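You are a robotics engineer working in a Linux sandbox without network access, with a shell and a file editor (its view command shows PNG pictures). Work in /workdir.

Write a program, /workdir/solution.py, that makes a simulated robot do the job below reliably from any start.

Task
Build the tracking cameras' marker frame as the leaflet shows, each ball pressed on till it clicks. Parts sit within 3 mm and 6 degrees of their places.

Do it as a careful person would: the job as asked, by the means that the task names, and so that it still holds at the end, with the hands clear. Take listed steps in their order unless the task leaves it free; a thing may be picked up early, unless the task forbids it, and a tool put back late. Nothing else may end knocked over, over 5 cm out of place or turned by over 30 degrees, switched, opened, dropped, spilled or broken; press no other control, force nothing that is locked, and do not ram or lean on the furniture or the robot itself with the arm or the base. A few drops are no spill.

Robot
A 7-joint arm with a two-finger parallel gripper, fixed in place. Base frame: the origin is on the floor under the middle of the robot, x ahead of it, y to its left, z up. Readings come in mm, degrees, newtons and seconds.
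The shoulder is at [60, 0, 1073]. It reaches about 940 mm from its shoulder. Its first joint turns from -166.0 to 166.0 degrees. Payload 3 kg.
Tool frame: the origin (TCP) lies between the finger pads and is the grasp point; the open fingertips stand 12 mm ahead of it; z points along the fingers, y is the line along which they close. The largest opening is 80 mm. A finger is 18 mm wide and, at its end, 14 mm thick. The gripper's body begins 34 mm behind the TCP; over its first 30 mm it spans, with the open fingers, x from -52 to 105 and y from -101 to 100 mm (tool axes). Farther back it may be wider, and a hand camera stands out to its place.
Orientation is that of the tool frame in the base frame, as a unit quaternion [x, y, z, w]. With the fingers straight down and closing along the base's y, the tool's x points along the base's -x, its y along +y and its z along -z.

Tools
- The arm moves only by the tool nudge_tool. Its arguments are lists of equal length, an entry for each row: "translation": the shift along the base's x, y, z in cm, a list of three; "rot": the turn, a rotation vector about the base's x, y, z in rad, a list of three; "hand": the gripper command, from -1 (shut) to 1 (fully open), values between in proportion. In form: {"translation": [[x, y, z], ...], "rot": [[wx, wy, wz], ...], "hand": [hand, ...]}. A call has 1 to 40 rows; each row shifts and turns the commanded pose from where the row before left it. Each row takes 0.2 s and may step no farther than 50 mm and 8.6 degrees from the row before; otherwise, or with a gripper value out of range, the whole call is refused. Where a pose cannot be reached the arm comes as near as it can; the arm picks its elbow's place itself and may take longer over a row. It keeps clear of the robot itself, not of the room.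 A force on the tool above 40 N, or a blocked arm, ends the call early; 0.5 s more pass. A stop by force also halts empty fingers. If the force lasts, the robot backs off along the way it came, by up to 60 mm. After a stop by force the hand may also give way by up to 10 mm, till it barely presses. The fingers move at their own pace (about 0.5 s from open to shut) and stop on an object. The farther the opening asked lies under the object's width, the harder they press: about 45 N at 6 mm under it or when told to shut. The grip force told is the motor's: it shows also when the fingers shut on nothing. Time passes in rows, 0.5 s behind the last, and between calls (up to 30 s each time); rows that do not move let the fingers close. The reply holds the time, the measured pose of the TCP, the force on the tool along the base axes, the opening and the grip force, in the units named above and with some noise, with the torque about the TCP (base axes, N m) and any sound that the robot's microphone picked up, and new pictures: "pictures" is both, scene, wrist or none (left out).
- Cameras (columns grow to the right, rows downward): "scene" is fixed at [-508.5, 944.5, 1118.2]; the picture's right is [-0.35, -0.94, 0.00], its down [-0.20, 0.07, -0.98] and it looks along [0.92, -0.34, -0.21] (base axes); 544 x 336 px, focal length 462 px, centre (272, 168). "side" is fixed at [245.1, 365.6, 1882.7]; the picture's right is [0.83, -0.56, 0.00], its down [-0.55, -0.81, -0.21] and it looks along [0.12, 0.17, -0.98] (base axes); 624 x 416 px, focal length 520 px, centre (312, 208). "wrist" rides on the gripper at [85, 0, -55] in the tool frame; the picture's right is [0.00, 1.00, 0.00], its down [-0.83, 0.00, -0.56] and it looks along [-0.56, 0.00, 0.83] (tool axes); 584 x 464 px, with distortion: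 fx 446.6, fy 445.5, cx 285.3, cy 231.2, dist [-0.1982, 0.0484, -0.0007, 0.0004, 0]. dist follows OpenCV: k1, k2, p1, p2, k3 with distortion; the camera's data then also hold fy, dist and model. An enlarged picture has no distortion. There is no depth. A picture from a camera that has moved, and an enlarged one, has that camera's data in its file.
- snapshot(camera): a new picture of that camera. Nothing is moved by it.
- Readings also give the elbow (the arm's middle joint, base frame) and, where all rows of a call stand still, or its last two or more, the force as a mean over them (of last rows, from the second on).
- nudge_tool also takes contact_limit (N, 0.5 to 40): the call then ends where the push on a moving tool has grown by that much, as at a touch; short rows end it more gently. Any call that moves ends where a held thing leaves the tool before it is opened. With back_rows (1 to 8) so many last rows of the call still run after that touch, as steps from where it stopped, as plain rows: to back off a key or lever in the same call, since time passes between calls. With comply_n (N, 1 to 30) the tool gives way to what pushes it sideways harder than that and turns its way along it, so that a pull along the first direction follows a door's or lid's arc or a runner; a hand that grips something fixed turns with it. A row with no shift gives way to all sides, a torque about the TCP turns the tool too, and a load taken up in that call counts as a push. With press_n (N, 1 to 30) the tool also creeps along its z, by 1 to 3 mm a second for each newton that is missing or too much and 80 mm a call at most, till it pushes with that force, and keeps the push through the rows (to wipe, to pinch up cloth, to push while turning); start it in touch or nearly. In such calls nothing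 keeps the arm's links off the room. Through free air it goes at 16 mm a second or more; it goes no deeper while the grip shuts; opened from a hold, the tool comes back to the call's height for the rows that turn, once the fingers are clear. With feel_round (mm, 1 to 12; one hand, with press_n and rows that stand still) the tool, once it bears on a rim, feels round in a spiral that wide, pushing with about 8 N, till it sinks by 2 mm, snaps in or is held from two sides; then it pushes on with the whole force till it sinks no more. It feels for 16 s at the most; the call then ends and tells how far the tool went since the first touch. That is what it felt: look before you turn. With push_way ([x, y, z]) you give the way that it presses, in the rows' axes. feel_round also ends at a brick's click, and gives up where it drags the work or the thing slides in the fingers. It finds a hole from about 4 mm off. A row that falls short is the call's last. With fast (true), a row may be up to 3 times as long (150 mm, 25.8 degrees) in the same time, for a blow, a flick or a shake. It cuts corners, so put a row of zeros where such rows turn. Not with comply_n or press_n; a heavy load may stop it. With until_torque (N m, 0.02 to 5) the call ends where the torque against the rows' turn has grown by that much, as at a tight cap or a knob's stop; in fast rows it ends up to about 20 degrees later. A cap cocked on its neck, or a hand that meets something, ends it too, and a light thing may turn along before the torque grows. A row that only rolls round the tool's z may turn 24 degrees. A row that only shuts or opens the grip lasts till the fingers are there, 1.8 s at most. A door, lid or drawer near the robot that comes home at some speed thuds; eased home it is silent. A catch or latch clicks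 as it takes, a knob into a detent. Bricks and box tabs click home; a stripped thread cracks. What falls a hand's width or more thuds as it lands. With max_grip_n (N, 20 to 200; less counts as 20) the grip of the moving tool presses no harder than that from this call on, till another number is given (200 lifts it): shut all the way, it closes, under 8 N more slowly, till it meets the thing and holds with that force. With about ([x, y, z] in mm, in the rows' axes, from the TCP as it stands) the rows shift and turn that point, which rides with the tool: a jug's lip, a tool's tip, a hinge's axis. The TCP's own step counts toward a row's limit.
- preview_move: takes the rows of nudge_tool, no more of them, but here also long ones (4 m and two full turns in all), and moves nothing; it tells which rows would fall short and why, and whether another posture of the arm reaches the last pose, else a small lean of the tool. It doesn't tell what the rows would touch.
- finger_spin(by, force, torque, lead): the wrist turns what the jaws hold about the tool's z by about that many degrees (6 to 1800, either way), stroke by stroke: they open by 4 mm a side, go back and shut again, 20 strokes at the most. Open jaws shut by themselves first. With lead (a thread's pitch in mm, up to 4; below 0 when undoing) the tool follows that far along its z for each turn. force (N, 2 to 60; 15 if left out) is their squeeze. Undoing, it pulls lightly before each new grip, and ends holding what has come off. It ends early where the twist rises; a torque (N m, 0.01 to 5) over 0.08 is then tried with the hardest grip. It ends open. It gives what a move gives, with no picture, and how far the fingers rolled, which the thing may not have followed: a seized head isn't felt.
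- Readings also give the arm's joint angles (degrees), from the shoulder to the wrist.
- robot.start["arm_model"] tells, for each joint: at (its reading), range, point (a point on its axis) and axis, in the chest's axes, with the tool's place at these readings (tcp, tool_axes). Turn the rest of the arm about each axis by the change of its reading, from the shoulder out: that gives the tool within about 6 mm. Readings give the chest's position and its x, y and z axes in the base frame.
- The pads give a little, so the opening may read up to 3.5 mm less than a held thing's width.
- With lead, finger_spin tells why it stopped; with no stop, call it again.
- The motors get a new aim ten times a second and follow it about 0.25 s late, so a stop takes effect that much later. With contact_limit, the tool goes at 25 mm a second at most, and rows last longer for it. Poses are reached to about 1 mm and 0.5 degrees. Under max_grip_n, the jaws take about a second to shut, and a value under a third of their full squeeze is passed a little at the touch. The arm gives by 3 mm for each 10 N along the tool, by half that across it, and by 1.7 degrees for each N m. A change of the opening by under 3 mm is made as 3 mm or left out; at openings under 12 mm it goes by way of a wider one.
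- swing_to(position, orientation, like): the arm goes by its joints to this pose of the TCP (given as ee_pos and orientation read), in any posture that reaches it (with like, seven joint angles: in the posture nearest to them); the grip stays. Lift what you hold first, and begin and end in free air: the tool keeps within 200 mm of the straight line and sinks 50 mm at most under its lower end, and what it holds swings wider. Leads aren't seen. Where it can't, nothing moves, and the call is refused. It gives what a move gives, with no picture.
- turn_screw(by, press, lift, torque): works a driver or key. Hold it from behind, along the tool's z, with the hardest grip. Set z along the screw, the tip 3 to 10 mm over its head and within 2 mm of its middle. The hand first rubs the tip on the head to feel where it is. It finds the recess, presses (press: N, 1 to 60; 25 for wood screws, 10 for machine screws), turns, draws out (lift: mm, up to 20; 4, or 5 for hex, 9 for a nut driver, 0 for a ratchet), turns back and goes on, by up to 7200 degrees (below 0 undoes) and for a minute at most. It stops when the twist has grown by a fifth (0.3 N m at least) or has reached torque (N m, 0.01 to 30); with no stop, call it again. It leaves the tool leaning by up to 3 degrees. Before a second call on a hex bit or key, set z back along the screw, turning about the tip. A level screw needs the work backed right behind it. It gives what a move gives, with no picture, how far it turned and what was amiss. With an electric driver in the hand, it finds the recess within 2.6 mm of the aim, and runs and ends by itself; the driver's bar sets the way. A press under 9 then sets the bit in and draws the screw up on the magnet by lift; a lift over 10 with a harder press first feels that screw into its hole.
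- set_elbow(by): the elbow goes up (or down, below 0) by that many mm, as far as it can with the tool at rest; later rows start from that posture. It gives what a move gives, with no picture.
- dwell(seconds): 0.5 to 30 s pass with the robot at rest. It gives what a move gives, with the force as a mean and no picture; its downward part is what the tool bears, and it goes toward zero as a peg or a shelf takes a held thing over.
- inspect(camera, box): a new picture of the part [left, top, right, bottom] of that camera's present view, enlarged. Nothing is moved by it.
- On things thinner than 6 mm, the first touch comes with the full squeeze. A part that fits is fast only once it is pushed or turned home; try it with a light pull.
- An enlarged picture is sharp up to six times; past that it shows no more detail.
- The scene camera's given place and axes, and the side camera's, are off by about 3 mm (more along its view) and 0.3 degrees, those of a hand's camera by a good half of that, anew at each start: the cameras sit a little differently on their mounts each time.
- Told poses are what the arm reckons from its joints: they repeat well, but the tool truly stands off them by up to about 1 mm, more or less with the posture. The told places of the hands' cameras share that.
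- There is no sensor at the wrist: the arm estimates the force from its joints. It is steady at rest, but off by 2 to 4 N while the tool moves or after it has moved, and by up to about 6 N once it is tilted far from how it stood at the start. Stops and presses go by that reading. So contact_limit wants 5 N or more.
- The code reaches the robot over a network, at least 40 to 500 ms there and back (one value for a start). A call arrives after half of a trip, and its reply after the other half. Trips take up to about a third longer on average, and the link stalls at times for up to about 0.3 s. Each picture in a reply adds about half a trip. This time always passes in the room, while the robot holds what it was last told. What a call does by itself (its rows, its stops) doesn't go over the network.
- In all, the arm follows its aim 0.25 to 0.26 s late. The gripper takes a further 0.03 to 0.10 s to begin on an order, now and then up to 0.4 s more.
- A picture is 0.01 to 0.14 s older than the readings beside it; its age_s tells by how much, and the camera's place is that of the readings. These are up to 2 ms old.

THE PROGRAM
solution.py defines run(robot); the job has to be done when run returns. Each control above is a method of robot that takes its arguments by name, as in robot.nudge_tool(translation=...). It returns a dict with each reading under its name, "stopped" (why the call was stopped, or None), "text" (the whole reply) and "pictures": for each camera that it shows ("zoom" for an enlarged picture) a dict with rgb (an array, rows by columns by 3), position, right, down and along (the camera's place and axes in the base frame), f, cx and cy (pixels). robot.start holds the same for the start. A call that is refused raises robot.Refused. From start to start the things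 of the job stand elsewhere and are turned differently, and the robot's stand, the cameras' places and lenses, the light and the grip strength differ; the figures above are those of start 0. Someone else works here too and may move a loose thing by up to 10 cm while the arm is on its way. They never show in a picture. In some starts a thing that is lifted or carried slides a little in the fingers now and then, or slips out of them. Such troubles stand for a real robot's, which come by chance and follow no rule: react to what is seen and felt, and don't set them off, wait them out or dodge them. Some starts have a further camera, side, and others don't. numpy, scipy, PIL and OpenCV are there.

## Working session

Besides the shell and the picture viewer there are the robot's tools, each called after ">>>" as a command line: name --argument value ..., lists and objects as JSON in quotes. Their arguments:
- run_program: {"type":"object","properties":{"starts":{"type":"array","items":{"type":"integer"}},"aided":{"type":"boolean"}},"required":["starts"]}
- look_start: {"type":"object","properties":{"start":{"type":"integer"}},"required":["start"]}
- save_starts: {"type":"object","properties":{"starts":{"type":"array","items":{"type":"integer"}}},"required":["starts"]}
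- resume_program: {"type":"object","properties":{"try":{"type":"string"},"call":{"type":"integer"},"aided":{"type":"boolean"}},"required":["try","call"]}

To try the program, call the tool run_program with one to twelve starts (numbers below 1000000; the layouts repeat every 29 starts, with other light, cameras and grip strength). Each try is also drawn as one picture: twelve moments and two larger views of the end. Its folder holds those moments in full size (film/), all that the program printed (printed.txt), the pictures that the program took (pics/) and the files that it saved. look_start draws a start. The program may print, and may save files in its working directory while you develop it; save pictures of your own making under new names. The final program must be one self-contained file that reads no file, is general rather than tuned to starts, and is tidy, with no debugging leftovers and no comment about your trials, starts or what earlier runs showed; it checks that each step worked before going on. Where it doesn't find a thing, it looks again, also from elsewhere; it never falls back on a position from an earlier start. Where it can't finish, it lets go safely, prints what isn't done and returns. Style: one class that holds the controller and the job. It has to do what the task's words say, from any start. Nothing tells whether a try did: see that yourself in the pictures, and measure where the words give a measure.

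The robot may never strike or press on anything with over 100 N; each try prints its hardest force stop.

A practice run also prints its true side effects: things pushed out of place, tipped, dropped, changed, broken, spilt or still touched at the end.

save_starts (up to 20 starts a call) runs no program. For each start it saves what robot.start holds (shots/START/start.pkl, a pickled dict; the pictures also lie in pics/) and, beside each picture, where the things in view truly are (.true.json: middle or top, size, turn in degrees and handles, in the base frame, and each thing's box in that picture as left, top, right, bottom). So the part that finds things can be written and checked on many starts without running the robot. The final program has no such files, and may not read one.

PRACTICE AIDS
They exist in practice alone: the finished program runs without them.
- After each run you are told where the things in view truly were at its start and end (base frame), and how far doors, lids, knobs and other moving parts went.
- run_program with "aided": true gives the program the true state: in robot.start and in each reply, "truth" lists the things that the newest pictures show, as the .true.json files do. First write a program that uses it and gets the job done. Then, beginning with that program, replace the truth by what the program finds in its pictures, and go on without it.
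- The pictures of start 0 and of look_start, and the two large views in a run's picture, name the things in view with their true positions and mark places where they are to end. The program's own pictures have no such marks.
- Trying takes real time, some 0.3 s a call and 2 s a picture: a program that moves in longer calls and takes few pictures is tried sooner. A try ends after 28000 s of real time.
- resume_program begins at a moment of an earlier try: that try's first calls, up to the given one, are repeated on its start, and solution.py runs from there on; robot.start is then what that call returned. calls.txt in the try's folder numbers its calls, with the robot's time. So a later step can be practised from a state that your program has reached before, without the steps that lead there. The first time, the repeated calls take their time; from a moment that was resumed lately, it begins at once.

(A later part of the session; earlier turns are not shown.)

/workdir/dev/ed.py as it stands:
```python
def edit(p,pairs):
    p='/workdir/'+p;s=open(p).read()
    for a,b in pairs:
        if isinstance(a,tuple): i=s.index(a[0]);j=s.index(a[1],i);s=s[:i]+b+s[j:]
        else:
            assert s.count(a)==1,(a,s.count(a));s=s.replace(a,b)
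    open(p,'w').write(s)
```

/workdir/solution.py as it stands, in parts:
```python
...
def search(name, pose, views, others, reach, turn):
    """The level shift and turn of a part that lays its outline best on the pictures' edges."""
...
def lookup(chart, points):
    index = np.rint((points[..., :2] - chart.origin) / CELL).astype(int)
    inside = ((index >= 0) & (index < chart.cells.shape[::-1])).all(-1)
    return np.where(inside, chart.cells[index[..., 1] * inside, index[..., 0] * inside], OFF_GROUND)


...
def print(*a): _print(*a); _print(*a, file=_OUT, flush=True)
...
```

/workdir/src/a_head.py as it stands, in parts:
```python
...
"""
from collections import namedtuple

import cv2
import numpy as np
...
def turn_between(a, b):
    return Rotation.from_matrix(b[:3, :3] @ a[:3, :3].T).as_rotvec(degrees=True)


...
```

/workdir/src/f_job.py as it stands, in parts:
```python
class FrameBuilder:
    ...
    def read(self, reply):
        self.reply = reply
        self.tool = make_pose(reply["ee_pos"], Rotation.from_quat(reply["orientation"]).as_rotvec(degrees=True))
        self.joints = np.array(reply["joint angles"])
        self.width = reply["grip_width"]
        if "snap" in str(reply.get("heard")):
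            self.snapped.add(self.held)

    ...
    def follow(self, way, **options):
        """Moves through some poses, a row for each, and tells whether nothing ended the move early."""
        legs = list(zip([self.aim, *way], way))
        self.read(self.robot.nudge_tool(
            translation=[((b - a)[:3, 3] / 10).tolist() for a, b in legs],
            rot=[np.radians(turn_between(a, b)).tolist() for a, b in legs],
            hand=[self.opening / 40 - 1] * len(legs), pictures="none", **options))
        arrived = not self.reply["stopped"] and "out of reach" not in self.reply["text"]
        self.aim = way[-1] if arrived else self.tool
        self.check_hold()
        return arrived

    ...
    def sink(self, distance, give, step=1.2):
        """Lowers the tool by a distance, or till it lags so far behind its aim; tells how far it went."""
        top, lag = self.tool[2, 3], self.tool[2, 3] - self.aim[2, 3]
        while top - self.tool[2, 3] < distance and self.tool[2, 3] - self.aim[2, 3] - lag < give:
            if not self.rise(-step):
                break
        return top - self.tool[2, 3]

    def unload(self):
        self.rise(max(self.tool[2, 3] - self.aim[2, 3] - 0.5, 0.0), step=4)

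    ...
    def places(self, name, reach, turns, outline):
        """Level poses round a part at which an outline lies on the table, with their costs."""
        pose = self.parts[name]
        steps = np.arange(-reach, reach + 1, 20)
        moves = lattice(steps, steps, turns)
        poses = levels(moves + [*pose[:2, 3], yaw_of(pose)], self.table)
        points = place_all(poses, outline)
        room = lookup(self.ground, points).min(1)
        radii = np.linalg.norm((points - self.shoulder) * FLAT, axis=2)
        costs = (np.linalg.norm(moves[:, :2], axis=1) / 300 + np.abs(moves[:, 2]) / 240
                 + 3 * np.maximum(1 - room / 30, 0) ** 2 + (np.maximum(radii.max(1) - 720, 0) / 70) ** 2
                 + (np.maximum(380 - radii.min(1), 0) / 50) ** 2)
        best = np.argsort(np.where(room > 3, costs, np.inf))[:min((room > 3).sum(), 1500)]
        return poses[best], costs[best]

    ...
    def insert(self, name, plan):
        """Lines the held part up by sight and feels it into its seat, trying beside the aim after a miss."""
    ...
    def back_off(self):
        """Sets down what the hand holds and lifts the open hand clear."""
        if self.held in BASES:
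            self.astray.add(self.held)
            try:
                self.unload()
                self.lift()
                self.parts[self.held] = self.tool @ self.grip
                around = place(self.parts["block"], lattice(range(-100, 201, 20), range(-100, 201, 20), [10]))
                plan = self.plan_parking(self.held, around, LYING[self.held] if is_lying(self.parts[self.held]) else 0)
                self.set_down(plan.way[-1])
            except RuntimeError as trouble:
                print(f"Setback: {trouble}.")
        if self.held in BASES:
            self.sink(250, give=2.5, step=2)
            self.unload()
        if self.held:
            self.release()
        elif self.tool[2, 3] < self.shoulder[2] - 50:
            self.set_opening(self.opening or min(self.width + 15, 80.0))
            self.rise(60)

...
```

```bash
cd /workdir && cat src/d_kin.py src/e_parts.py; awk 'length>120' src/*.py; ls runs/036_start151; python -m pyflakes --version
```

```text
UPPER_ARM, FOREARM, ELBOW_OFFSET, WRIST_OFFSET, HAND_LENGTH = 316.0, 384.0, 82.5, 88.0, 207.0
JOINT_LOW = np.array([-100.0, -94.0, -150.0, 30.0, -150.0, 12.0, -198.0])
JOINT_HIGH = np.array([100.0, 94.0, 150.0, 165.0, 150.0, 165.0, 108.0])
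WRIST_LINK = np.array([[(40.0, -95.0, -265.0), (142.0, 95.0, -158.0)]])
SWIVELS = np.array([0.0, -20.0, 20.0, -38.0, 38.0, -55.0, 55.0])


def joint_angles(tools, shoulder, swivels):
    """The joint angles for each tool pose and each swivel of the elbow, and the reach to spare."""
    def angle(a, b, axis):
        return np.arctan2(dot(np.cross(a, b), axis), dot(a, b))

    upper, lower = np.hypot(UPPER_ARM, ELBOW_OFFSET), np.hypot(FOREARM, ELBOW_OFFSET)
    crank = np.arctan2(ELBOW_OFFSET, [UPPER_ARM, FOREARM])
    swivels = np.radians(swivels)[:, None]
    x, z = tools[:, None, :3, 0], tools[:, None, :3, 2]
    flange = tools[:, None, :3, 3] - HAND_LENGTH * z - shoulder
    offset = unit(flange * FLAT - dot(flange * FLAT, z) * z)
    for _ in range(10):
        wrist = flange - WRIST_OFFSET * offset
        span = np.sqrt(dot(wrist, wrist))
        out = wrist / span
        lift = unit(UP - out[..., 2:] * out)
        lift = lift * np.cos(swivels) + np.cross(out, lift) * np.sin(swivels)
        bend = np.arccos(np.clip((span ** 2 - upper ** 2 - lower ** 2) / (2 * upper * lower), -1, 1))
        rise = np.arctan2(lower * np.sin(bend), upper + lower * np.cos(bend)) + crank[0]
        elbow = bend + crank.sum()
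        forearm = out * np.cos(rise - elbow) + lift * np.sin(rise - elbow)
        wanted = unit(forearm - dot(forearm, z) * z)
        settled = np.linalg.norm(wanted - offset, axis=-1) < 0.03
        offset = unit(offset + wanted + 1e-9)
    arm, hinge = out * np.cos(rise) + lift * np.sin(rise), np.cross(lift, out)
    ahead = np.where(dot(arm * FLAT, out) < 0, -1.0, 1.0)
    base = np.arctan2(ahead * arm[..., 1:2], ahead * arm[..., :1])
    joints = np.degrees(np.concatenate([
        base, ahead * np.arccos(arm[..., 2:]), angle(heading(np.degrees(base[..., 0]) + 90), hinge, arm), elbow,
        angle(hinge, np.cross(forearm, z), forearm), np.arccos(dot(forearm, z)), angle(-offset, x, z)], -1))
    joints[..., 6] = wrap(joints[..., 6] + 45) - 45
    return joints, np.where(settled, upper + lower - span[..., 0], -1.0)


def postures(tools, shoulder, swivels=SWIVELS):
    """The easiest posture for each tool pose, and its strain: inf where there is none."""
    joints, spare = joint_angles(np.reshape(tools, (-1, 4, 4)), shoulder, swivels)
    room = np.minimum(joints - JOINT_LOW, JOINT_HIGH - joints)
    strain = ((swivels / 45) ** 2 + (np.maximum(1 - room[..., 5:] / 20, 0) ** 2).sum(-1)
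              + 1.5 * np.maximum(1 - spare / 45, 0) ** 2)
    strain = np.where((room.min(-1) > 0) & (spare > 5), strain, np.inf)
    return joints[np.arange(len(joints)), strain.argmin(1)], strain.min(1)


def tool_poses(joints, model, chest):
    """The tool's poses for rows of joint angles."""
    poses = np.tile(make_pose(chest), (len(joints), 1, 1))
    for axis, point, turns in zip(model["axis"], np.array(model["point"]), (joints - model["at"]).T):
        link = np.tile(np.eye(4), (len(joints), 1, 1))
        link[:, :3, :3] = Rotation.from_rotvec(np.outer(turns, unit(np.array(axis))), degrees=True).as_matrix()
        link[:, :3, 3] = point - link[:, :3, :3] @ point
        poses = poses @ link
    tool = make_pose(model["tcp"])
    tool[:3, :3] = Rotation.from_matrix(np.transpose(model["tool_axes"])).as_matrix()
    return poses @ tool


def between(a, b, step):
    """At most 40 poses that lead straight from a to b."""
    shift, turn = b[:3, 3] - a[:3, 3], turn_between(a, b)
    count = min(int(max(np.linalg.norm(shift) / step, np.linalg.norm(turn) / min(step / 2, 7.5))) + 1, 40)
    return [make_pose(a[:3, 3] + t * shift, t * turn) @ shifted(a, -a[:3, 3]) for t in np.arange(1, count + 1) / count]


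def hand_boxes(opening):
    """Boxes round the fingers, the gripper, its camera and the wrist, in the tool frame."""
    half = opening / 2
    return np.array([
        [(-9.5, half, -9), (9.5, half + 14.5, 12)], [(-9.5, -half - 14.5, -9), (9.5, -half, 12)],
        [(-11, half + 2, -34), (11, half + 27, -9)], [(-11, -half - 27, -34), (11, -half - 2, -9)],
        [(-24, -102, -65), (24, 102, -34)], [(-31, -102, -110), (31, 102, -65)], [(-53, -19, -85), (-24, 19, -44)],
        [(74, -26, -86), (111, 26, -50)], [(31, -15, -100), (80, 15, -70)], [(-48, -93, -260), (48, 85, -110)]])


def cloud(name):
    """Points on and in a part, for telling what touches it."""
    spacing = 20 if name == "leaflet" else 11
    return lattice(*(np.linspace(low, high, int((high - low) / spacing) + 2) for low, high in BOUNDS[name].T))


CLOUDS = {name: cloud(name) for name in MODELS}


def gaps(frames, boxes, points):
    """For each frame, the distance from its boxes to the nearest of the points."""
    nearest = np.full(len(frames), np.inf)
    middle = points.mean(0)
    reach = np.linalg.norm(np.abs(boxes).max(1), axis=1).max() + np.linalg.norm(points - middle, axis=1).max() + 40
    close = np.flatnonzero(np.linalg.norm(frames[:, :3, 3] - middle, axis=1) < reach)
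    for rows in np.array_split(close, len(close) // 300 + 1):
        local = ((points - frames[rows, None, :3, 3]) @ frames[rows, :3, :3]).astype(np.float32)
        for low, high in boxes.astype(np.float32):
            outside = np.maximum(np.maximum(low - local, local - high), 0)
            nearest[rows] = np.minimum(nearest[rows], np.einsum("npk,npk->np", outside, outside).min(1, initial=np.inf))
    return np.sqrt(nearest)


def lowest(frames, boxes):
    """For each frame, the height of the lowest corner of its boxes."""
    corners = np.vstack([lattice(*box.T) for box in boxes])
    return (frames[:, 2, :3] @ corners.T).min(1) + frames[:, 2, 3]



Kind = namedtuple("Kind", "width opening depth sag firm loose slips")
Upset = namedtuple("Upset", "slack slips doubt")
Plan = namedtuple("Plan", "cost grip way")

# Each part with the one that carries it, in the leaflet's order.
BASES = {"red arm": "block", "green arm": "block",
         "blue post": "block", "green post": "green arm", "red post": "red arm",
         **dict(zip(BALLS, POST_LENGTH))}
SEATS = {"red arm": level((24.3, 0, 0)), "green arm": level((0, 24.3, 0), 90),
         **{post: level((ARM_LENGTH.get(BASES[post], HOLE_FROM_END) - HOLE_FROM_END, 0, THICKNESS - SPIGOT))
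            for post in POST_LENGTH},
         **{ball: level((0, 0, POST_LENGTH[BASES[ball]] - STUD)) for ball in BALLS}}
HOLDER_SLOTS = {"post": [(x, y, HOLDER_HEIGHT - SPIGOT) for x in (-55, 0, 55) for y in (-30, 30)],
                "ball": [(x, y, HOLDER_HEIGHT) for x in (-55, 0, 55) for y in (-30, 30)]}
HOLDER_SPOTS = [*lattice((-67, -27, 0, 27, 67), (-45, 45), [HOLDER_HEIGHT]), *lattice((-67, 67), [0], [HOLDER_HEIGHT])]

# sag: the room kept under a carried part, as it may slide down.
# firm and loose: how far a part may be off in the fingers, as taken and once it has moved in them.
# slips: the slides, rolls and pitches from which a part that has moved is sought.
KINDS = {
    "block": Kind(width=46, opening=62, depth=0, sag=0, firm=None, loose=None, slips=None),
    "arm": Kind(width=26, opening=44, depth=THICKNESS, sag=12, firm=(1, 1, 0, 0, 0, 1), loose=(1, 1, 3, 0.5, 5, 1),
                slips=lattice(range(0, 13, 3), [0], (-8, 0, 8))),
    "post": Kind(width=17, opening=32, depth=SPIGOT, sag=21, firm=(1, 1, 0, 0.3, 0.1, 0),
                 loose=(0.3, 1, 3, 0.3, 0.1, 0), slips=lattice(range(0, 31, 3), [0], [0])),
    "ball": Kind(width=23, opening=40, depth=STUD, sag=0, firm=(1, 0.6, 0, 2, 0.1, 0), loose=(0.7, 0.4, 2, 6, 4, 0),
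                 slips=[(slide, 4.6 * side * slide, pitch)
                        for slide, side, pitch in lattice((1, 3, 5), (-1, 0, 1), (-9, 0, 9))]),
}
# The same for a part that has got to the edge of the pads; doubt: how many times better it must match.
UPSETS = {
    "post": Upset(slack=(2, 1, 4, 1, 5, 0), slips=lattice(range(14, 36, 5), [0], range(-24, 25, 12)), doubt=1.15),
    "ball": Upset(slack=(3, 0.5, 3, 6, 8, 0), slips=lattice((-3, 0, 4), (-8, 0, 8), (-30, -12, 0)), doubt=1.8),
}
MARGINS = {"leaflet": 14.0, "red post": 7.0}
BLOCKED = 6.0
CLEARANCE = 26.0
HOVER = 80.0
MOST_SKEW = 1.8

# Where a part is tried beside the aim, one after the other, till it goes in.
OFFSETS = [(0, 0), (0, 0), (0.7, 0), (0.3, 0.5), (0.3, -0.5), (-0.7, 0), (1.4, 0), (0.5, 1.0), (0.5, -1.0),
           (-0.6, 0.7), (-0.6, -0.7), (-1.4, 0), (2.1, 0)]


def kind_of(name):
    return name.split()[-1]


def is_round(name):
    return kind_of(name) in ("post", "ball")


def play_of(name, pose):
    """How far a part's turn on the table is sought beside the expected one."""
    return 0 if is_round(name) and not 40 < tilt_of(pose) < 170 else 20 if name in BALLS else 4


def opening_for(name, pose):
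    """How wide the fingers open for a part: wider for a ball on its side, which may still be rolling."""
    return KINDS[kind_of(name)].opening + 12 * (name in BALLS and is_lying(pose))


def footprint(name):
    return CLOUDS[name][CLOUDS[name][:, 2] == 0][::2]


def place_all(poses, points):
    return points @ np.swapaxes(poses[..., :3, :3], -1, -2) + poses[..., None, :3, 3]


def levels(rows, height):
    """Level poses from rows of x, y and yaw."""
    poses = np.tile(level((0, 0, height)), (len(rows), 1, 1))
    poses[:, :2, 3], poses[:, :3, 0], poses[:, :3, 1] = rows[:, :2], heading(rows[:, 2]), heading(rows[:, 2] + 90)
    return poses


def slide_way(start, goal, count):
    first = np.array([*start[:2, 3], yaw_of(start)])
    change = np.array([*(goal - start)[:2, 3], wrap(yaw_of(goal) - first[2])])
    return levels(np.linspace(first, first + change, count), start[2, 3])


def spun(name, pose):
    """The poses of a part that cannot be told from the given one."""
    return pose @ levels(lattice([0], [0], np.arange(0, 360, 360 if play_of(name, pose) else 15)), 0)


def grips_of(name, pose=np.eye(4), anyhow=False):
    """The tool's poses on a part, and their costs. Unless anyhow, they suit fitting it or standing it up."""
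    if name == "block":
        options = [(hand_pose(36 * heading(45) + 15 * UP, yaw, tilt), tilt / 30)
                   for yaw in (45, 225) for tilt in (0, 18)]
    elif name in ARM_LENGTH:
        stations = np.linspace(32, ARM_LENGTH[name] - 16, 6) if anyhow else (42, 54, 66)
        options = [(hand_pose((x, 0, 16), yaw, tilt), abs(x - 60) / 60 + abs(tilt - 10) / 40)
                   for x in stations for yaw in (180, 0)[:1 + anyhow] for tilt in (-10, 0, 10, 22)]
    elif is_lying(pose):
        rest, top = resting(name, 0, tilt_of(pose) if name in BALLS else LYING[name]), BOUNDS[name][1, 2]
        stations = [BALL_CENTRE] if name in BALLS else np.linspace(top - 16, 24 if anyhow else top * 0.65, 4)
        asides = (-5, 0, 5) if name in BALLS and anyhow else [0]
        yaws = range(0, 360, 10 if name in BALLS else 180) if anyhow else [0]
        tilts, easiest = ((-22, -5, 10, 27, 42), 10) if anyhow else ((-27, -21, -14, -6, 2), -21)
        upright = np.linalg.inv(rest)
        options = [(upright @ hand_pose(place(rest, z * UP) * FLAT + aside * heading(yaw) + 17 * UP, yaw, tilt),
                    (stations[0] - z) / 150 + abs(aside) / 8 + abs(heading(yaw)[1]) + abs(tilt - easiest) / 30)
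                   for z, aside, yaw, tilt in lattice(stations, asides, yaws, tilts)]
    else:
        heights = POST_LENGTH[name] - np.array([28, 20]) if name in POST_LENGTH else [BALL_CENTRE]
        options = [(hand_pose((0, 0, z), 0, tilt), (z - heights[0]) / 8 + abs(tilt - 10) / 25)
                   for z in heights for tilt in (0, 10, 20, 30)]
    return tuple(map(np.array, zip(*options)))


def presses_of(name, pose, bearing):
    """The poses of the shut fingers on the back of an arm or of a lying post, in its frame, and their costs."""
    length = np.ptp(BOUNDS[name], axis=0).max()
    if name in ARM_LENGTH:
        options = [((share * length, 0, THICKNESS), bearing + turn, tilt, 3 * abs(share - 0.5))
                   for share, turn, tilt in lattice((0.25, 0.5, 0.75), (-25, -5, 15), (20, 35))]
    else:
        choices = lattice((0.35, 0.55, 0.75), (-5, 0, 5), range(0, 360, 30), (0, 18, 38))
        options = [((-8.4, aside, share * length), yaw_of(pose) + turn, tilt, 3 * abs(share - 0.55) + abs(aside) / 5)
                   for share, aside, turn, tilt in choices if tilt == 0 or abs(heading(turn)[0]) > 0.8]
    tools = [hand_pose(place(pose, spot), yaw, tilt) @ make_pose((8, 0, -11) if tilt else (0, 0, -12))
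             for spot, yaw, tilt, _ in options]
    return np.linalg.inv(pose) @ tools, np.array([option[-1] for option in options])


def clouds_of(parts, *left_out):
    return {name: place(pose, CLOUDS[name]) for name, pose in parts.items() if name not in left_out}


def completed(parts):
    """The block and any other given parts, with the rest as they stand once they are fitted."""
    parts = dict(parts)
    for name, base in BASES.items():
        parts.setdefault(name, parts[base] @ SEATS[name])
    return parts


def frame_before(name, block):
    """Points that the frame takes up by the time that a part's turn comes."""
    later = list(BASES)[list(BASES).index(name):]
    return np.vstack([*clouds_of(completed({"block": block}), *later).values()])


def swept(frames, boxes):
    """Points that fill the boxes in all of the frames."""
    points = np.vstack([lattice(*(np.linspace(a, b, int((b - a) / 15) + 2) for a, b in box.T)) for box in boxes])
    return np.unique(np.rint(np.vstack([place(frame, points) for frame in frames]) / 12), axis=0) * 12
calls.txt
film
film.png
log.pkl
pics
printed.txt
solution.py
trace.txt
python3.13: No module named pyflakes
```

View /workdir/runs/036_start151/film.png

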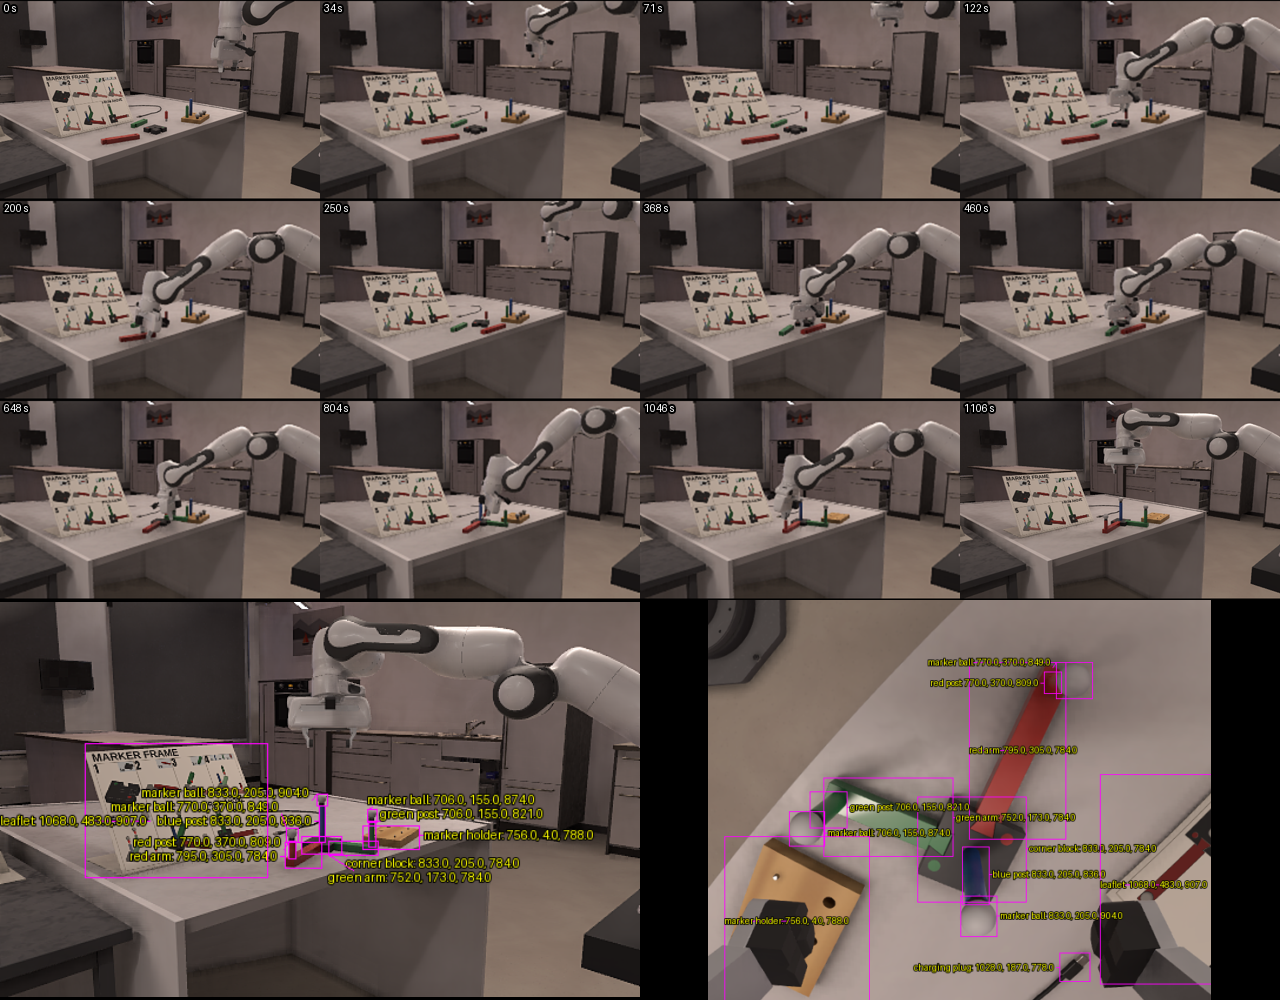

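```bash
cd /workdir && cp -r src tmp/src_before37 && python - <<'E'
import sys
sys.path.insert(0,'dev')
from ed import edit
edit('src/a_head.py',[("from collections import namedtuple\n","from collections import namedtuple\nfrom contextlib import suppress\n")])
edit('src/f_job.py',[
("""        room = lookup(self.ground, points).min(1)
        radii =""","""        room = lookup(self.ground, points).min(1)
        if room.max() <= 3:
            raise RuntimeError(f"there is no room on the table for the {name}")
        radii ="""),
("""            self.sink(250, give=2.5, step=2)
            self.unload()
        if self.held:""","""            with suppress(RuntimeError):
                self.sink(250, give=2.5, step=2)
                self.unload()
        if self.held:"""),
("""        self.read(self.robot.nudge_tool(
            translation=[((b - a)[:3, 3] / 10).tolist() for a, b in legs],
            rot=[np.radians(turn_between(a, b)).tolist() for a, b in legs],
            hand=[self.opening / 40 - 1] * len(legs), pictures="none", **options))
""","""        try:
            self.read(self.robot.nudge_tool(
                translation=[((b - a)[:3, 3] / 10).tolist() for a, b in legs],
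                rot=[np.radians(turn_between(a, b)).tolist() for a, b in legs],
                hand=[self.opening / 40 - 1] * len(legs), pictures="none", **options))
        except self.robot.Refused:
            return False
"""),
])
E
./build.sh final; awk 'length>120' solution.py
python - <<'E'
import ast,re
src=open('/workdir/solution.py').read();t=ast.parse(src)
names=[n.name for n in ast.walk(t) if isinstance(n,(ast.FunctionDef,ast.ClassDef))]
for n in t.body:
    if isinstance(n,ast.Assign):
        names+=[x.id for tt in n.targets for x in ast.walk(tt) if isinstance(x,ast.Name)]
    if isinstance(n,(ast.Import,ast.ImportFrom)): names+=[a.asname or a.name for a in n.names]
print('unused',[n for n in names if len(re.findall(r'\b'+n+r'\b',src))<2])
# unused locals
for f in ast.walk(t):
    if isinstance(f,ast.FunctionDef):
        st={x.id for x in ast.walk(f) if isinstance(x,ast.Name) and isinstance(x.ctx,ast.Store)}|{a.arg for a in f.args.args}
        ld={x.id for x in ast.walk(f) if isinstance(x,ast.Name) and isinstance(x.ctx,ast.Load)}
        if st-ld-{'_','self'}: print(f.name,st-ld)
print([l for l in src.splitlines() if re.search(r'\bopen\(|pickle|truth|imwrite|\.save',l)])
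print([l.strip() for l in src.splitlines() if 'print(' in l])
print(re.findall(r'\n\n\n\n',src), [src[m.start()-30:m.end()+20] for m in re.finditer(r'[^\n]\n\ndef ',src)])
E
```

```text
1792 solution.py
unused ['run', '__init__']
[]
['def misprint(view, name, pose):', 'def footprint(name):', 'found = sorted(((score + support - 4 * misprint(view, name, pose), pose)', 'room = lookup(self.ground, place_all(ways[:, 1:], footprint("block")))', 'outline = np.vstack([place(frame[name], footprint(name)) for name in ("block", *ARM_LENGTH)])', 'covered = place(rest, CLOUDS[name]) if lying else footprint(name)', 'print(f"Setback: {trouble}.")', 'print(f"Setback: {trouble}.")', 'print("Not fitted: " + ", ".join(self.left_to_do()) + ".")', 'print("The frame is built." if square else "All parts are fitted, but an arm may stand askew.")']
['\n\n\n\n'] []
```

```bash
cd /workdir && grep -n -B3 -A3 -Pzo '.*\n\n\n\n.*\n' solution.py | tr '\0' '\n'; head -c 60 src/e_parts.py | od -c | head -3; tail -c 40 src/d_kin.py | od -c; python - <<'E'
p='/workdir/src/e_parts.py';s=open(p).read();open(p,'w').write('\n\n'+s.lstrip('\n'))
p='/workdir/src/d_kin.py';s=open(p).read();open(p,'w').write(s.rstrip('\n')+'\n')
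E
./build.sh final; python - <<'E'
import re
s=open('/workdir/solution.py').read();print(re.findall(r'\n\n\n\n',s));print(s[-300:])
E
md5sum solution.py
```

```text
1:    return (frames[:, 2, :3] @ corners.T).min(1) + frames[:, 2, 3]



Kind = namedtuple("Kind", "width opening depth sag firm loose slips")

0000000  \n  \n   K   i   n   d       =       n   a   m   e   d   t   u
0000020   p   l   e   (   "   K   i   n   d   "   ,       "   w   i   d
0000040   t   h       o   p   e   n   i   n   g       d   e   p   t   h
0000000       @       c   o   r   n   e   r   s   .   T   )   .   m   i
0000020   n   (   1   )       +       f   r   a   m   e   s   [   :   ,
0000040       2   ,       3   ]  \n  \n
0000050
1791 solution.py
[]

            self.rise(80)
        if self.left_to_do():
            print("Not fitted: " + ", ".join(self.left_to_do()) + ".")
        else:
            print("The frame is built." if square else "All parts are fitted, but an arm may stand askew.")


def run(robot):
    FrameBuilder(robot).build()

30fd7b74142e2ecb4b64c88f35623eae  solution.py
```

>>> run_program --starts '[144,145,146,147,148,149,150,152,153,154,155,156]'

```text
start 144: the program ran to its end; ended at 605 s after 454 calls; force stops 0; side effects: none; picture: runs/037_start144/film.png
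truly, at the start (base frame, mm): corner block middle [295.0, 480.0, 784.0], turned -34.0 degrees; red arm middle [131.0, 715.0, 784.0], turned -178.0 degrees; green arm middle [290.0, 641.0, 784.0], turned 143.0 degrees; green post middle [562.0, 316.0, 823.0], turned -60.0 degrees; blue post middle [589.0, 268.0, 838.0], turned -60.0 degrees; red post middle [485.0, 513.0, 805.0], turned -112.0 degrees; marker ball middle [564.0, 190.0, 811.0], turned -60.0 degrees; marker ball middle [537.0, 238.0, 811.0], turned -60.0 degrees; marker ball middle [510.0, 286.0, 811.0], turned -60.0 degrees; marker holder middle [563.0, 253.0, 788.0], turned -60.0 degrees
truly, at the end (base frame, mm): corner block middle [295.0, 479.0, 784.0], turned -34.0 degrees; red arm middle [383.0, 420.0, 784.0], turned -34.0 degrees; green arm middle [344.0, 551.0, 784.0], turned 56.0 degrees; green post middle [371.0, 591.0, 821.0], turned -64.0 degrees; blue post middle [294.0, 479.0, 836.0], turned -64.0 degrees; red post middle [440.0, 381.0, 809.0], turned -116.0 degrees; marker ball middle [440.0, 381.0, 849.0], turned -63.0 degrees; marker ball middle [294.0, 479.0, 904.0], turned -49.0 degrees; marker ball middle [371.0, 591.0, 874.0], turned -79.0 degrees; charging plug middle [524.0, 647.0, 778.0], turned 141.0 degrees; marker holder middle [563.0, 253.0, 788.0], turned -60.0 degrees; leaflet middle [323.0, 852.0, 907.0], turned -54.0 degrees
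Setback: the fingers did not meet the green arm.
The frame is built.

start 145: the program ran to its end; ended at 785 s after 455 calls; force stops 0; side effects: none; picture: runs/037_start145/film.png
truly, at the start (base frame, mm): corner block middle [337.0, 597.0, 784.0], turned -24.0 degrees; red arm middle [214.0, 697.0, 784.0], turned -82.0 degrees; green arm middle [396.0, 722.0, 784.0], turned -33.0 degrees; green post middle [530.0, 498.0, 823.0], turned -61.0 degrees; blue post middle [556.0, 450.0, 838.0], turned -61.0 degrees; red post middle [640.0, 303.0, 805.0], turned -98.0 degrees; marker ball middle [531.0, 373.0, 811.0], turned -61.0 degrees; marker ball middle [504.0, 421.0, 811.0], turned -61.0 degrees; marker ball middle [477.0, 469.0, 811.0], turned -61.0 degrees
truly, at the end (base frame, mm): corner block middle [333.0, 580.0, 784.0], turned 4.0 degrees; red arm middle [439.0, 587.0, 784.0], turned 4.0 degrees; green arm middle [327.0, 667.0, 784.0], turned 94.0 degrees; green post middle [323.0, 716.0, 821.0], turned -55.0 degrees; blue post middle [333.0, 579.0, 836.0], turned -56.0 degrees; red post middle [507.0, 591.0, 809.0], turned -95.0 degrees; marker ball middle [333.0, 579.0, 904.0], turned -71.0 degrees; marker ball middle [507.0, 591.0, 849.0], turned -72.0 degrees; marker ball middle [323.0, 716.0, 874.0], turned -12.0 degrees; charging plug middle [559.0, 754.0, 778.0], turned 141.0 degrees; marker holder middle [530.0, 436.0, 788.0], turned -61.0 degrees; leaflet middle [392.0, 975.0, 907.0], turned -38.0 degrees
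The frame is built.

start 146: the program ran to its end; ended at 732 s after 423 calls; force stops 0; side effects: none; picture: runs/037_start146/film.png
truly, at the start (base frame, mm): corner block middle [473.0, 378.0, 784.0], turned 56.0 degrees; red arm middle [279.0, 518.0, 784.0], turned 147.0 degrees; green arm middle [486.0, 516.0, 784.0], turned -48.0 degrees; green post middle [689.0, 343.0, 823.0], turned -10.0 degrees; blue post middle [743.0, 334.0, 838.0], turned -10.0 degrees; red post middle [633.0, 115.0, 805.0], turned 73.0 degrees; marker ball middle [787.0, 265.0, 811.0], turned -10.0 degrees; marker ball middle [733.0, 274.0, 811.0], turned -10.0 degrees; marker ball middle [679.0, 284.0, 811.0], turned -10.0 degrees
truly, at the end (base frame, mm): corner block middle [453.0, 356.0, 784.0], turned 45.0 degrees; red arm middle [529.0, 431.0, 784.0], turned 45.0 degrees; green arm middle [392.0, 418.0, 784.0], turned 134.0 degrees; green post middle [358.0, 453.0, 821.0], turned -15.0 degrees; blue post middle [453.0, 356.0, 836.0], turned -15.0 degrees; red post middle [578.0, 480.0, 809.0], turned 73.0 degrees; marker ball middle [578.0, 480.0, 849.0], turned -15.0 degrees; marker ball middle [453.0, 356.0, 904.0], turned -30.0 degrees; marker ball middle [358.0, 453.0, 874.0], turned -13.0 degrees; charging plug middle [595.0, 577.0, 778.0], turned 141.0 degrees; marker holder middle [738.0, 304.0, 788.0], turned -10.0 degrees; leaflet middle [434.0, 824.0, 907.0], turned -60.0 degrees
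The frame is built.

start 147: the program ran to its end; ended at 565 s after 435 calls; force stops 0; side effects: none; picture: runs/037_start147/film.png
truly, at the start (base frame, mm): corner block middle [555.0, 484.0, 784.0], turned -168.0 degrees; red arm middle [170.0, 705.0, 784.0], turned 129.0 degrees; green arm middle [352.0, 488.0, 784.0], turned -67.0 degrees; green post middle [578.0, 306.0, 823.0], turned -46.0 degrees; blue post middle [616.0, 266.0, 838.0], turned -46.0 degrees; red post middle [713.0, 455.0, 805.0], turned -137.0 degrees; marker ball middle [612.0, 185.0, 811.0], turned -46.0 degrees; marker ball middle [573.0, 224.0, 811.0], turned -46.0 degrees; marker ball middle [535.0, 264.0, 811.0], turned -46.0 degrees
truly, at the end (base frame, mm): corner block middle [514.0, 467.0, 784.0], turned 135.0 degrees; red arm middle [438.0, 543.0, 784.0], turned 135.0 degrees; green arm middle [451.0, 406.0, 784.0], turned -136.0 degrees; green post middle [415.0, 372.0, 821.0], turned -46.0 degrees; blue post middle [514.0, 467.0, 836.0], turned -42.0 degrees; red post middle [390.0, 592.0, 809.0], turned -138.0 degrees; marker ball middle [390.0, 592.0, 849.0], turned -45.0 degrees; marker ball middle [514.0, 467.0, 904.0], turned -30.0 degrees; marker ball middle [415.0, 372.0, 874.0], turned -46.0 degrees; charging plug middle [559.0, 683.0, 778.0], turned 141.0 degrees; marker holder middle [595.0, 245.0, 788.0], turned -46.0 degrees
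The frame is built.

start 148: the program ran to its end; ended at 875 s after 579 calls; force stops 0; side effects: none; picture: runs/037_start148/film.png
truly, at the start (base frame, mm): corner block middle [357.0, 694.0, 784.0], turned -44.0 degrees; red arm middle [461.0, 508.0, 784.0], turned -87.0 degrees; green arm middle [237.0, 744.0, 784.0], turned -99.0 degrees; green post middle [608.0, 356.0, 823.0], turned -50.0 degrees; blue post middle [643.0, 314.0, 838.0], turned -50.0 degrees; red post middle [581.0, 485.0, 805.0], turned 82.0 degrees; marker ball middle [633.0, 234.0, 811.0], turned -50.0 degrees; marker ball middle [598.0, 276.0, 811.0], turned -50.0 degrees; marker ball middle [562.0, 318.0, 811.0], turned -50.0 degrees; marker holder middle [620.0, 295.0, 788.0], turned -50.0 degrees
truly, at the end (base frame, mm): corner block middle [338.0, 556.0, 784.0], turned -50.0 degrees; red arm middle [406.0, 474.0, 784.0], turned -50.0 degrees; green arm middle [405.0, 611.0, 784.0], turned 40.0 degrees; green post middle [442.0, 642.0, 821.0], turned -65.0 degrees; blue post middle [338.0, 556.0, 836.0], turned -52.0 degrees; red post middle [450.0, 421.0, 809.0], turned 76.0 degrees; marker ball middle [338.0, 556.0, 904.0], turned -51.0 degrees; marker ball middle [450.0, 421.0, 849.0], turned 70.0 degrees; marker ball middle [442.0, 642.0, 874.0], turned -50.0 degrees; charging plug middle [595.0, 718.0, 778.0], turned 141.0 degrees; marker holder middle [620.0, 295.0, 788.0], turned -50.0 degrees
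Setback: the third ball has left the fingers.
Setback: the third ball is not where it was.
The frame is built.

start 149: the program ran to its end; ended at 1326 s after 659 calls; force stops 0; side effects: mk green post on the floor; picture: runs/037_start149/film.png
truly, at the start (base frame, mm): corner block middle [351.0, 668.0, 784.0], turned -108.0 degrees; red arm middle [176.0, 731.0, 784.0], turned -26.0 degrees; green arm middle [254.0, 828.0, 784.0], turned 2.0 degrees; green post middle [580.0, 434.0, 823.0], turned -53.0 degrees; blue post middle [614.0, 390.0, 838.0], turned -53.0 degrees; red post middle [522.0, 526.0, 805.0], turned 178.0 degrees; marker ball middle [599.0, 310.0, 811.0], turned -53.0 degrees; marker ball middle [566.0, 354.0, 811.0], turned -53.0 degrees; marker ball middle [533.0, 398.0, 811.0], turned -53.0 degrees; marker holder middle [590.0, 372.0, 788.0], turned -53.0 degrees
truly, at the end (base frame, mm): corner block middle [366.0, 653.0, 784.0], turned 169.0 degrees; red arm middle [261.0, 673.0, 784.0], turned 169.0 degrees; green arm middle [350.0, 568.0, 784.0], turned -101.0 degrees; green post middle [-14.0, 710.0, 9.0], turned 93.0 degrees; blue post middle [365.0, 653.0, 836.0], turned 149.0 degrees; red post middle [522.0, 526.0, 805.0], turned 178.0 degrees; marker ball middle [599.0, 310.0, 811.0], turned -53.0 degrees; marker ball middle [566.0, 354.0, 811.0], turned -53.0 degrees; marker ball middle [533.0, 398.0, 811.0], turned -53.0 degrees
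Setback: the blue post has left the fingers.
Setback: the green post has left the fingers.
Setback: not in sight: green post.
Setback: the green post cannot be made out.
Setback: not in sight: green post.
Setback: the green post cannot be made out.
Setback: the green post cannot be made out.
Setback: not in sight: green post.
Setback: the green post cannot be made out.
Setback: the green post cannot be made out.
Setback: not in sight: green post.
Setback: the green post cannot be made out.
Setback: the green post cannot be made out.
Setback: not in sight: green post.
Setback: the green post cannot be made out.
Setback: not in sight: green post.
Not fitted: green post, red post, first ball, second ball, third ball.

start 150: the program ran to its end; ended at 671 s after 428 calls; force stops 0; side effects: none; picture: runs/037_start150/film.png
truly, at the start (base frame, mm): corner block middle [360.0, 536.0, 784.0], turned -178.0 degrees; red arm middle [174.0, 768.0, 784.0], turned -152.0 degrees; green arm middle [277.0, 646.0, 784.0], turned 72.0 degrees; green post middle [495.0, 415.0, 823.0], turned -42.0 degrees; blue post middle [535.0, 378.0, 838.0], turned -42.0 degrees; red post middle [671.0, 239.0, 805.0], turned -2.0 degrees; marker ball middle [535.0, 297.0, 811.0], turned -42.0 degrees; marker ball middle [495.0, 334.0, 811.0], turned -42.0 degrees; marker ball middle [454.0, 371.0, 811.0], turned -42.0 degrees; marker holder middle [515.0, 356.0, 788.0], turned -42.0 degrees
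truly, at the end (base frame, mm): corner block middle [345.0, 515.0, 784.0], turned 24.0 degrees; red arm middle [443.0, 559.0, 784.0], turned 24.0 degrees; green arm middle [311.0, 594.0, 784.0], turned 113.0 degrees; green post middle [292.0, 639.0, 821.0], turned -36.0 degrees; blue post middle [345.0, 515.0, 836.0], turned -36.0 degrees; red post middle [506.0, 588.0, 809.0], turned -8.0 degrees; marker ball middle [292.0, 639.0, 874.0], turned -51.0 degrees; marker ball middle [345.0, 515.0, 904.0], turned -51.0 degrees; marker ball middle [506.0, 588.0, 849.0], turned -51.0 degrees; charging plug middle [559.0, 683.0, 778.0], turned 141.0 degrees; marker holder middle [515.0, 356.0, 788.0], turned -42.0 degrees; leaflet middle [416.0, 928.0, 907.0], turned -30.0 degrees
The frame is built.

start 152: the program ran to its end; ended at 672 s after 456 calls; force stops 0; side effects: none; picture: runs/037_start152/film.png
truly, at the start (base frame, mm): corner block middle [498.0, 511.0, 784.0], turned 99.0 degrees; red arm middle [188.0, 778.0, 784.0], turned -58.0 degrees; green arm middle [305.0, 820.0, 784.0], turned -160.0 degrees; green post middle [635.0, 424.0, 823.0], turned -54.0 degrees; blue post middle [667.0, 379.0, 838.0], turned -54.0 degrees; red post middle [561.0, 578.0, 805.0], turned 115.0 degrees; marker ball middle [650.0, 299.0, 811.0], turned -54.0 degrees; marker ball middle [618.0, 344.0, 811.0], turned -54.0 degrees; marker ball middle [586.0, 389.0, 811.0], turned -54.0 degrees
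truly, at the end (base frame, mm): corner block middle [457.0, 608.0, 784.0], turned 169.0 degrees; red arm middle [352.0, 629.0, 784.0], turned 169.0 degrees; green arm middle [440.0, 522.0, 784.0], turned -102.0 degrees; green post middle [430.0, 474.0, 821.0], turned -56.0 degrees; blue post middle [457.0, 607.0, 836.0], turned -56.0 degrees; red post middle [285.0, 643.0, 809.0], turned 119.0 degrees; marker ball middle [457.0, 607.0, 904.0], turned -26.0 degrees; marker ball middle [285.0, 643.0, 849.0], turned -56.0 degrees; marker ball middle [430.0, 474.0, 874.0], turned -41.0 degrees; charging plug middle [594.0, 789.0, 778.0], turned 141.0 degrees; marker holder middle [643.0, 361.0, 788.0], turned -54.0 degrees
The frame is built.

start 153: the program ran to its end; ended at 707 s after 421 calls; force stops 0; side effects: none; picture: runs/037_start153/film.png
truly, at the start (base frame, mm): corner block middle [281.0, 527.0, 784.0], turned -133.0 degrees; red arm middle [290.0, 687.0, 784.0], turned -45.0 degrees; green arm middle [133.0, 760.0, 784.0], turned -109.0 degrees; green post middle [551.0, 368.0, 823.0], turned -34.0 degrees; blue post middle [597.0, 337.0, 838.0], turned -34.0 degrees; red post middle [568.0, 509.0, 805.0], turned -105.0 degrees; marker ball middle [609.0, 256.0, 811.0], turned -34.0 degrees; marker ball middle [563.0, 287.0, 811.0], turned -34.0 degrees; marker ball middle [517.0, 318.0, 811.0], turned -34.0 degrees
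truly, at the end (base frame, mm): corner block middle [321.0, 549.0, 784.0], turned -62.0 degrees; red arm middle [372.0, 455.0, 784.0], turned -62.0 degrees; green arm middle [398.0, 590.0, 784.0], turned 28.0 degrees; green post middle [441.0, 613.0, 821.0], turned -31.0 degrees; blue post middle [321.0, 549.0, 836.0], turned -31.0 degrees; red post middle [404.0, 395.0, 809.0], turned -106.0 degrees; marker ball middle [404.0, 395.0, 849.0], turned -32.0 degrees; marker ball middle [441.0, 613.0, 874.0], turned -32.0 degrees; marker ball middle [321.0, 549.0, 904.0], turned -32.0 degrees; charging plug middle [524.0, 718.0, 778.0], turned 141.0 degrees; marker holder middle [580.0, 312.0, 788.0], turned -34.0 degrees; leaflet middle [344.0, 913.0, 907.0], turned -44.0 degrees
The frame is built.

start 154: the program ran to its end; ended at 604 s after 431 calls; force stops 0; side effects: none; picture: runs/037_start154/film.png
truly, at the start (base frame, mm): corner block middle [523.0, 517.0, 784.0], turned -109.0 degrees; red arm middle [420.0, 622.0, 784.0], turned -96.0 degrees; green arm middle [249.0, 695.0, 784.0], turned -174.0 degrees; green post middle [736.0, 464.0, 823.0], turned -48.0 degrees; blue post middle [772.0, 423.0, 838.0], turned -48.0 degrees; red post middle [672.0, 239.0, 805.0], turned 5.0 degrees; marker ball middle [765.0, 342.0, 811.0], turned -48.0 degrees; marker ball middle [728.0, 383.0, 811.0], turned -48.0 degrees; marker ball middle [691.0, 424.0, 811.0], turned -48.0 degrees
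truly, at the end (base frame, mm): corner block middle [462.0, 441.0, 784.0], turned -57.0 degrees; red arm middle [521.0, 352.0, 784.0], turned -57.0 degrees; green arm middle [534.0, 489.0, 784.0], turned 33.0 degrees; green post middle [575.0, 516.0, 821.0], turned -86.0 degrees; blue post middle [462.0, 441.0, 836.0], turned -56.0 degrees; red post middle [559.0, 295.0, 809.0], turned 8.0 degrees; marker ball middle [575.0, 516.0, 874.0], turned -72.0 degrees; marker ball middle [559.0, 295.0, 849.0], turned -40.0 degrees; marker ball middle [462.0, 441.0, 904.0], turned -57.0 degrees; marker holder middle [750.0, 403.0, 788.0], turned -48.0 degrees; charging plug middle [630.0, 683.0, 778.0], turned 141.0 degrees
The frame is built.

start 155: the program ran to its end; ended at 700 s after 477 calls; force stops 0; side effects: none; picture: runs/037_start155/film.png
truly, at the start (base frame, mm): corner block middle [567.0, 37.0, 784.0], turned 56.0 degrees; red arm middle [569.0, 461.0, 784.0], turned -163.0 degrees; green arm middle [595.0, 275.0, 784.0], turned 38.0 degrees; green post middle [590.0, -152.0, 823.0], turned -99.0 degrees; blue post middle [582.0, -207.0, 838.0], turned -99.0 degrees; red post middle [826.0, -70.0, 805.0], turned 169.0 degrees; marker ball middle [514.0, -252.0, 811.0], turned -99.0 degrees; marker ball middle [522.0, -198.0, 811.0], turned -99.0 degrees; marker ball middle [531.0, -143.0, 811.0], turned -99.0 degrees; marker holder middle [552.0, -202.0, 788.0], turned -99.0 degrees
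truly, at the end (base frame, mm): corner block middle [564.0, 37.0, 784.0], turned -2.0 degrees; red arm middle [671.0, 35.0, 784.0], turned -1.0 degrees; green arm middle [567.0, 124.0, 784.0], turned 88.0 degrees; green post middle [569.0, 173.0, 821.0], turned -92.0 degrees; blue post middle [564.0, 38.0, 836.0], turned -92.0 degrees; red post middle [740.0, 33.0, 809.0], turned 151.0 degrees; marker ball middle [564.0, 38.0, 904.0], turned -92.0 degrees; marker ball middle [740.0, 33.0, 849.0], turned -101.0 degrees; marker ball middle [569.0, 173.0, 874.0], turned -62.0 degrees; charging plug middle [828.0, 137.0, 778.0], turned 96.0 degrees; marker holder middle [552.0, -202.0, 788.0], turned -99.0 degrees; leaflet middle [842.0, 414.0, 907.0], turned -88.0 degrees
Setback: the red arm is not where it was.
The frame is built.

start 156: the program ran to its end; ended at 563 s after 426 calls; force stops 0; side effects: none; picture: runs/037_start156/film.png
truly, at the start (base frame, mm): corner block middle [394.0, 522.0, 784.0], turned 57.0 degrees; red arm middle [138.0, 794.0, 784.0], turned 95.0 degrees; green arm middle [240.0, 645.0, 784.0], turned 94.0 degrees; green post middle [548.0, 530.0, 823.0], turned -6.0 degrees; blue post middle [602.0, 524.0, 838.0], turned -6.0 degrees; red post middle [612.0, 293.0, 805.0], turned -170.0 degrees; marker ball middle [651.0, 458.0, 811.0], turned -6.0 degrees; marker ball middle [596.0, 464.0, 811.0], turned -6.0 degrees; marker ball middle [541.0, 470.0, 811.0], turned -6.0 degrees
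truly, at the end (base frame, mm): corner block middle [370.0, 464.0, 784.0], turned 57.0 degrees; red arm middle [428.0, 553.0, 784.0], turned 57.0 degrees; green arm middle [298.0, 511.0, 784.0], turned 147.0 degrees; green post middle [257.0, 537.0, 821.0], turned -5.0 degrees; blue post middle [371.0, 464.0, 836.0], turned -2.0 degrees; red post middle [466.0, 611.0, 809.0], turned -173.0 degrees; marker ball middle [466.0, 611.0, 849.0], turned -18.0 degrees; marker ball middle [257.0, 537.0, 874.0], turned -19.0 degrees; marker ball middle [371.0, 464.0, 904.0], turned -18.0 degrees; marker holder middle [599.0, 494.0, 788.0], turned -6.0 degrees; charging plug middle [524.0, 718.0, 778.0], turned 141.0 degrees; leaflet middle [339.0, 911.0, 907.0], turned -42.0 degrees
The frame is built.
```

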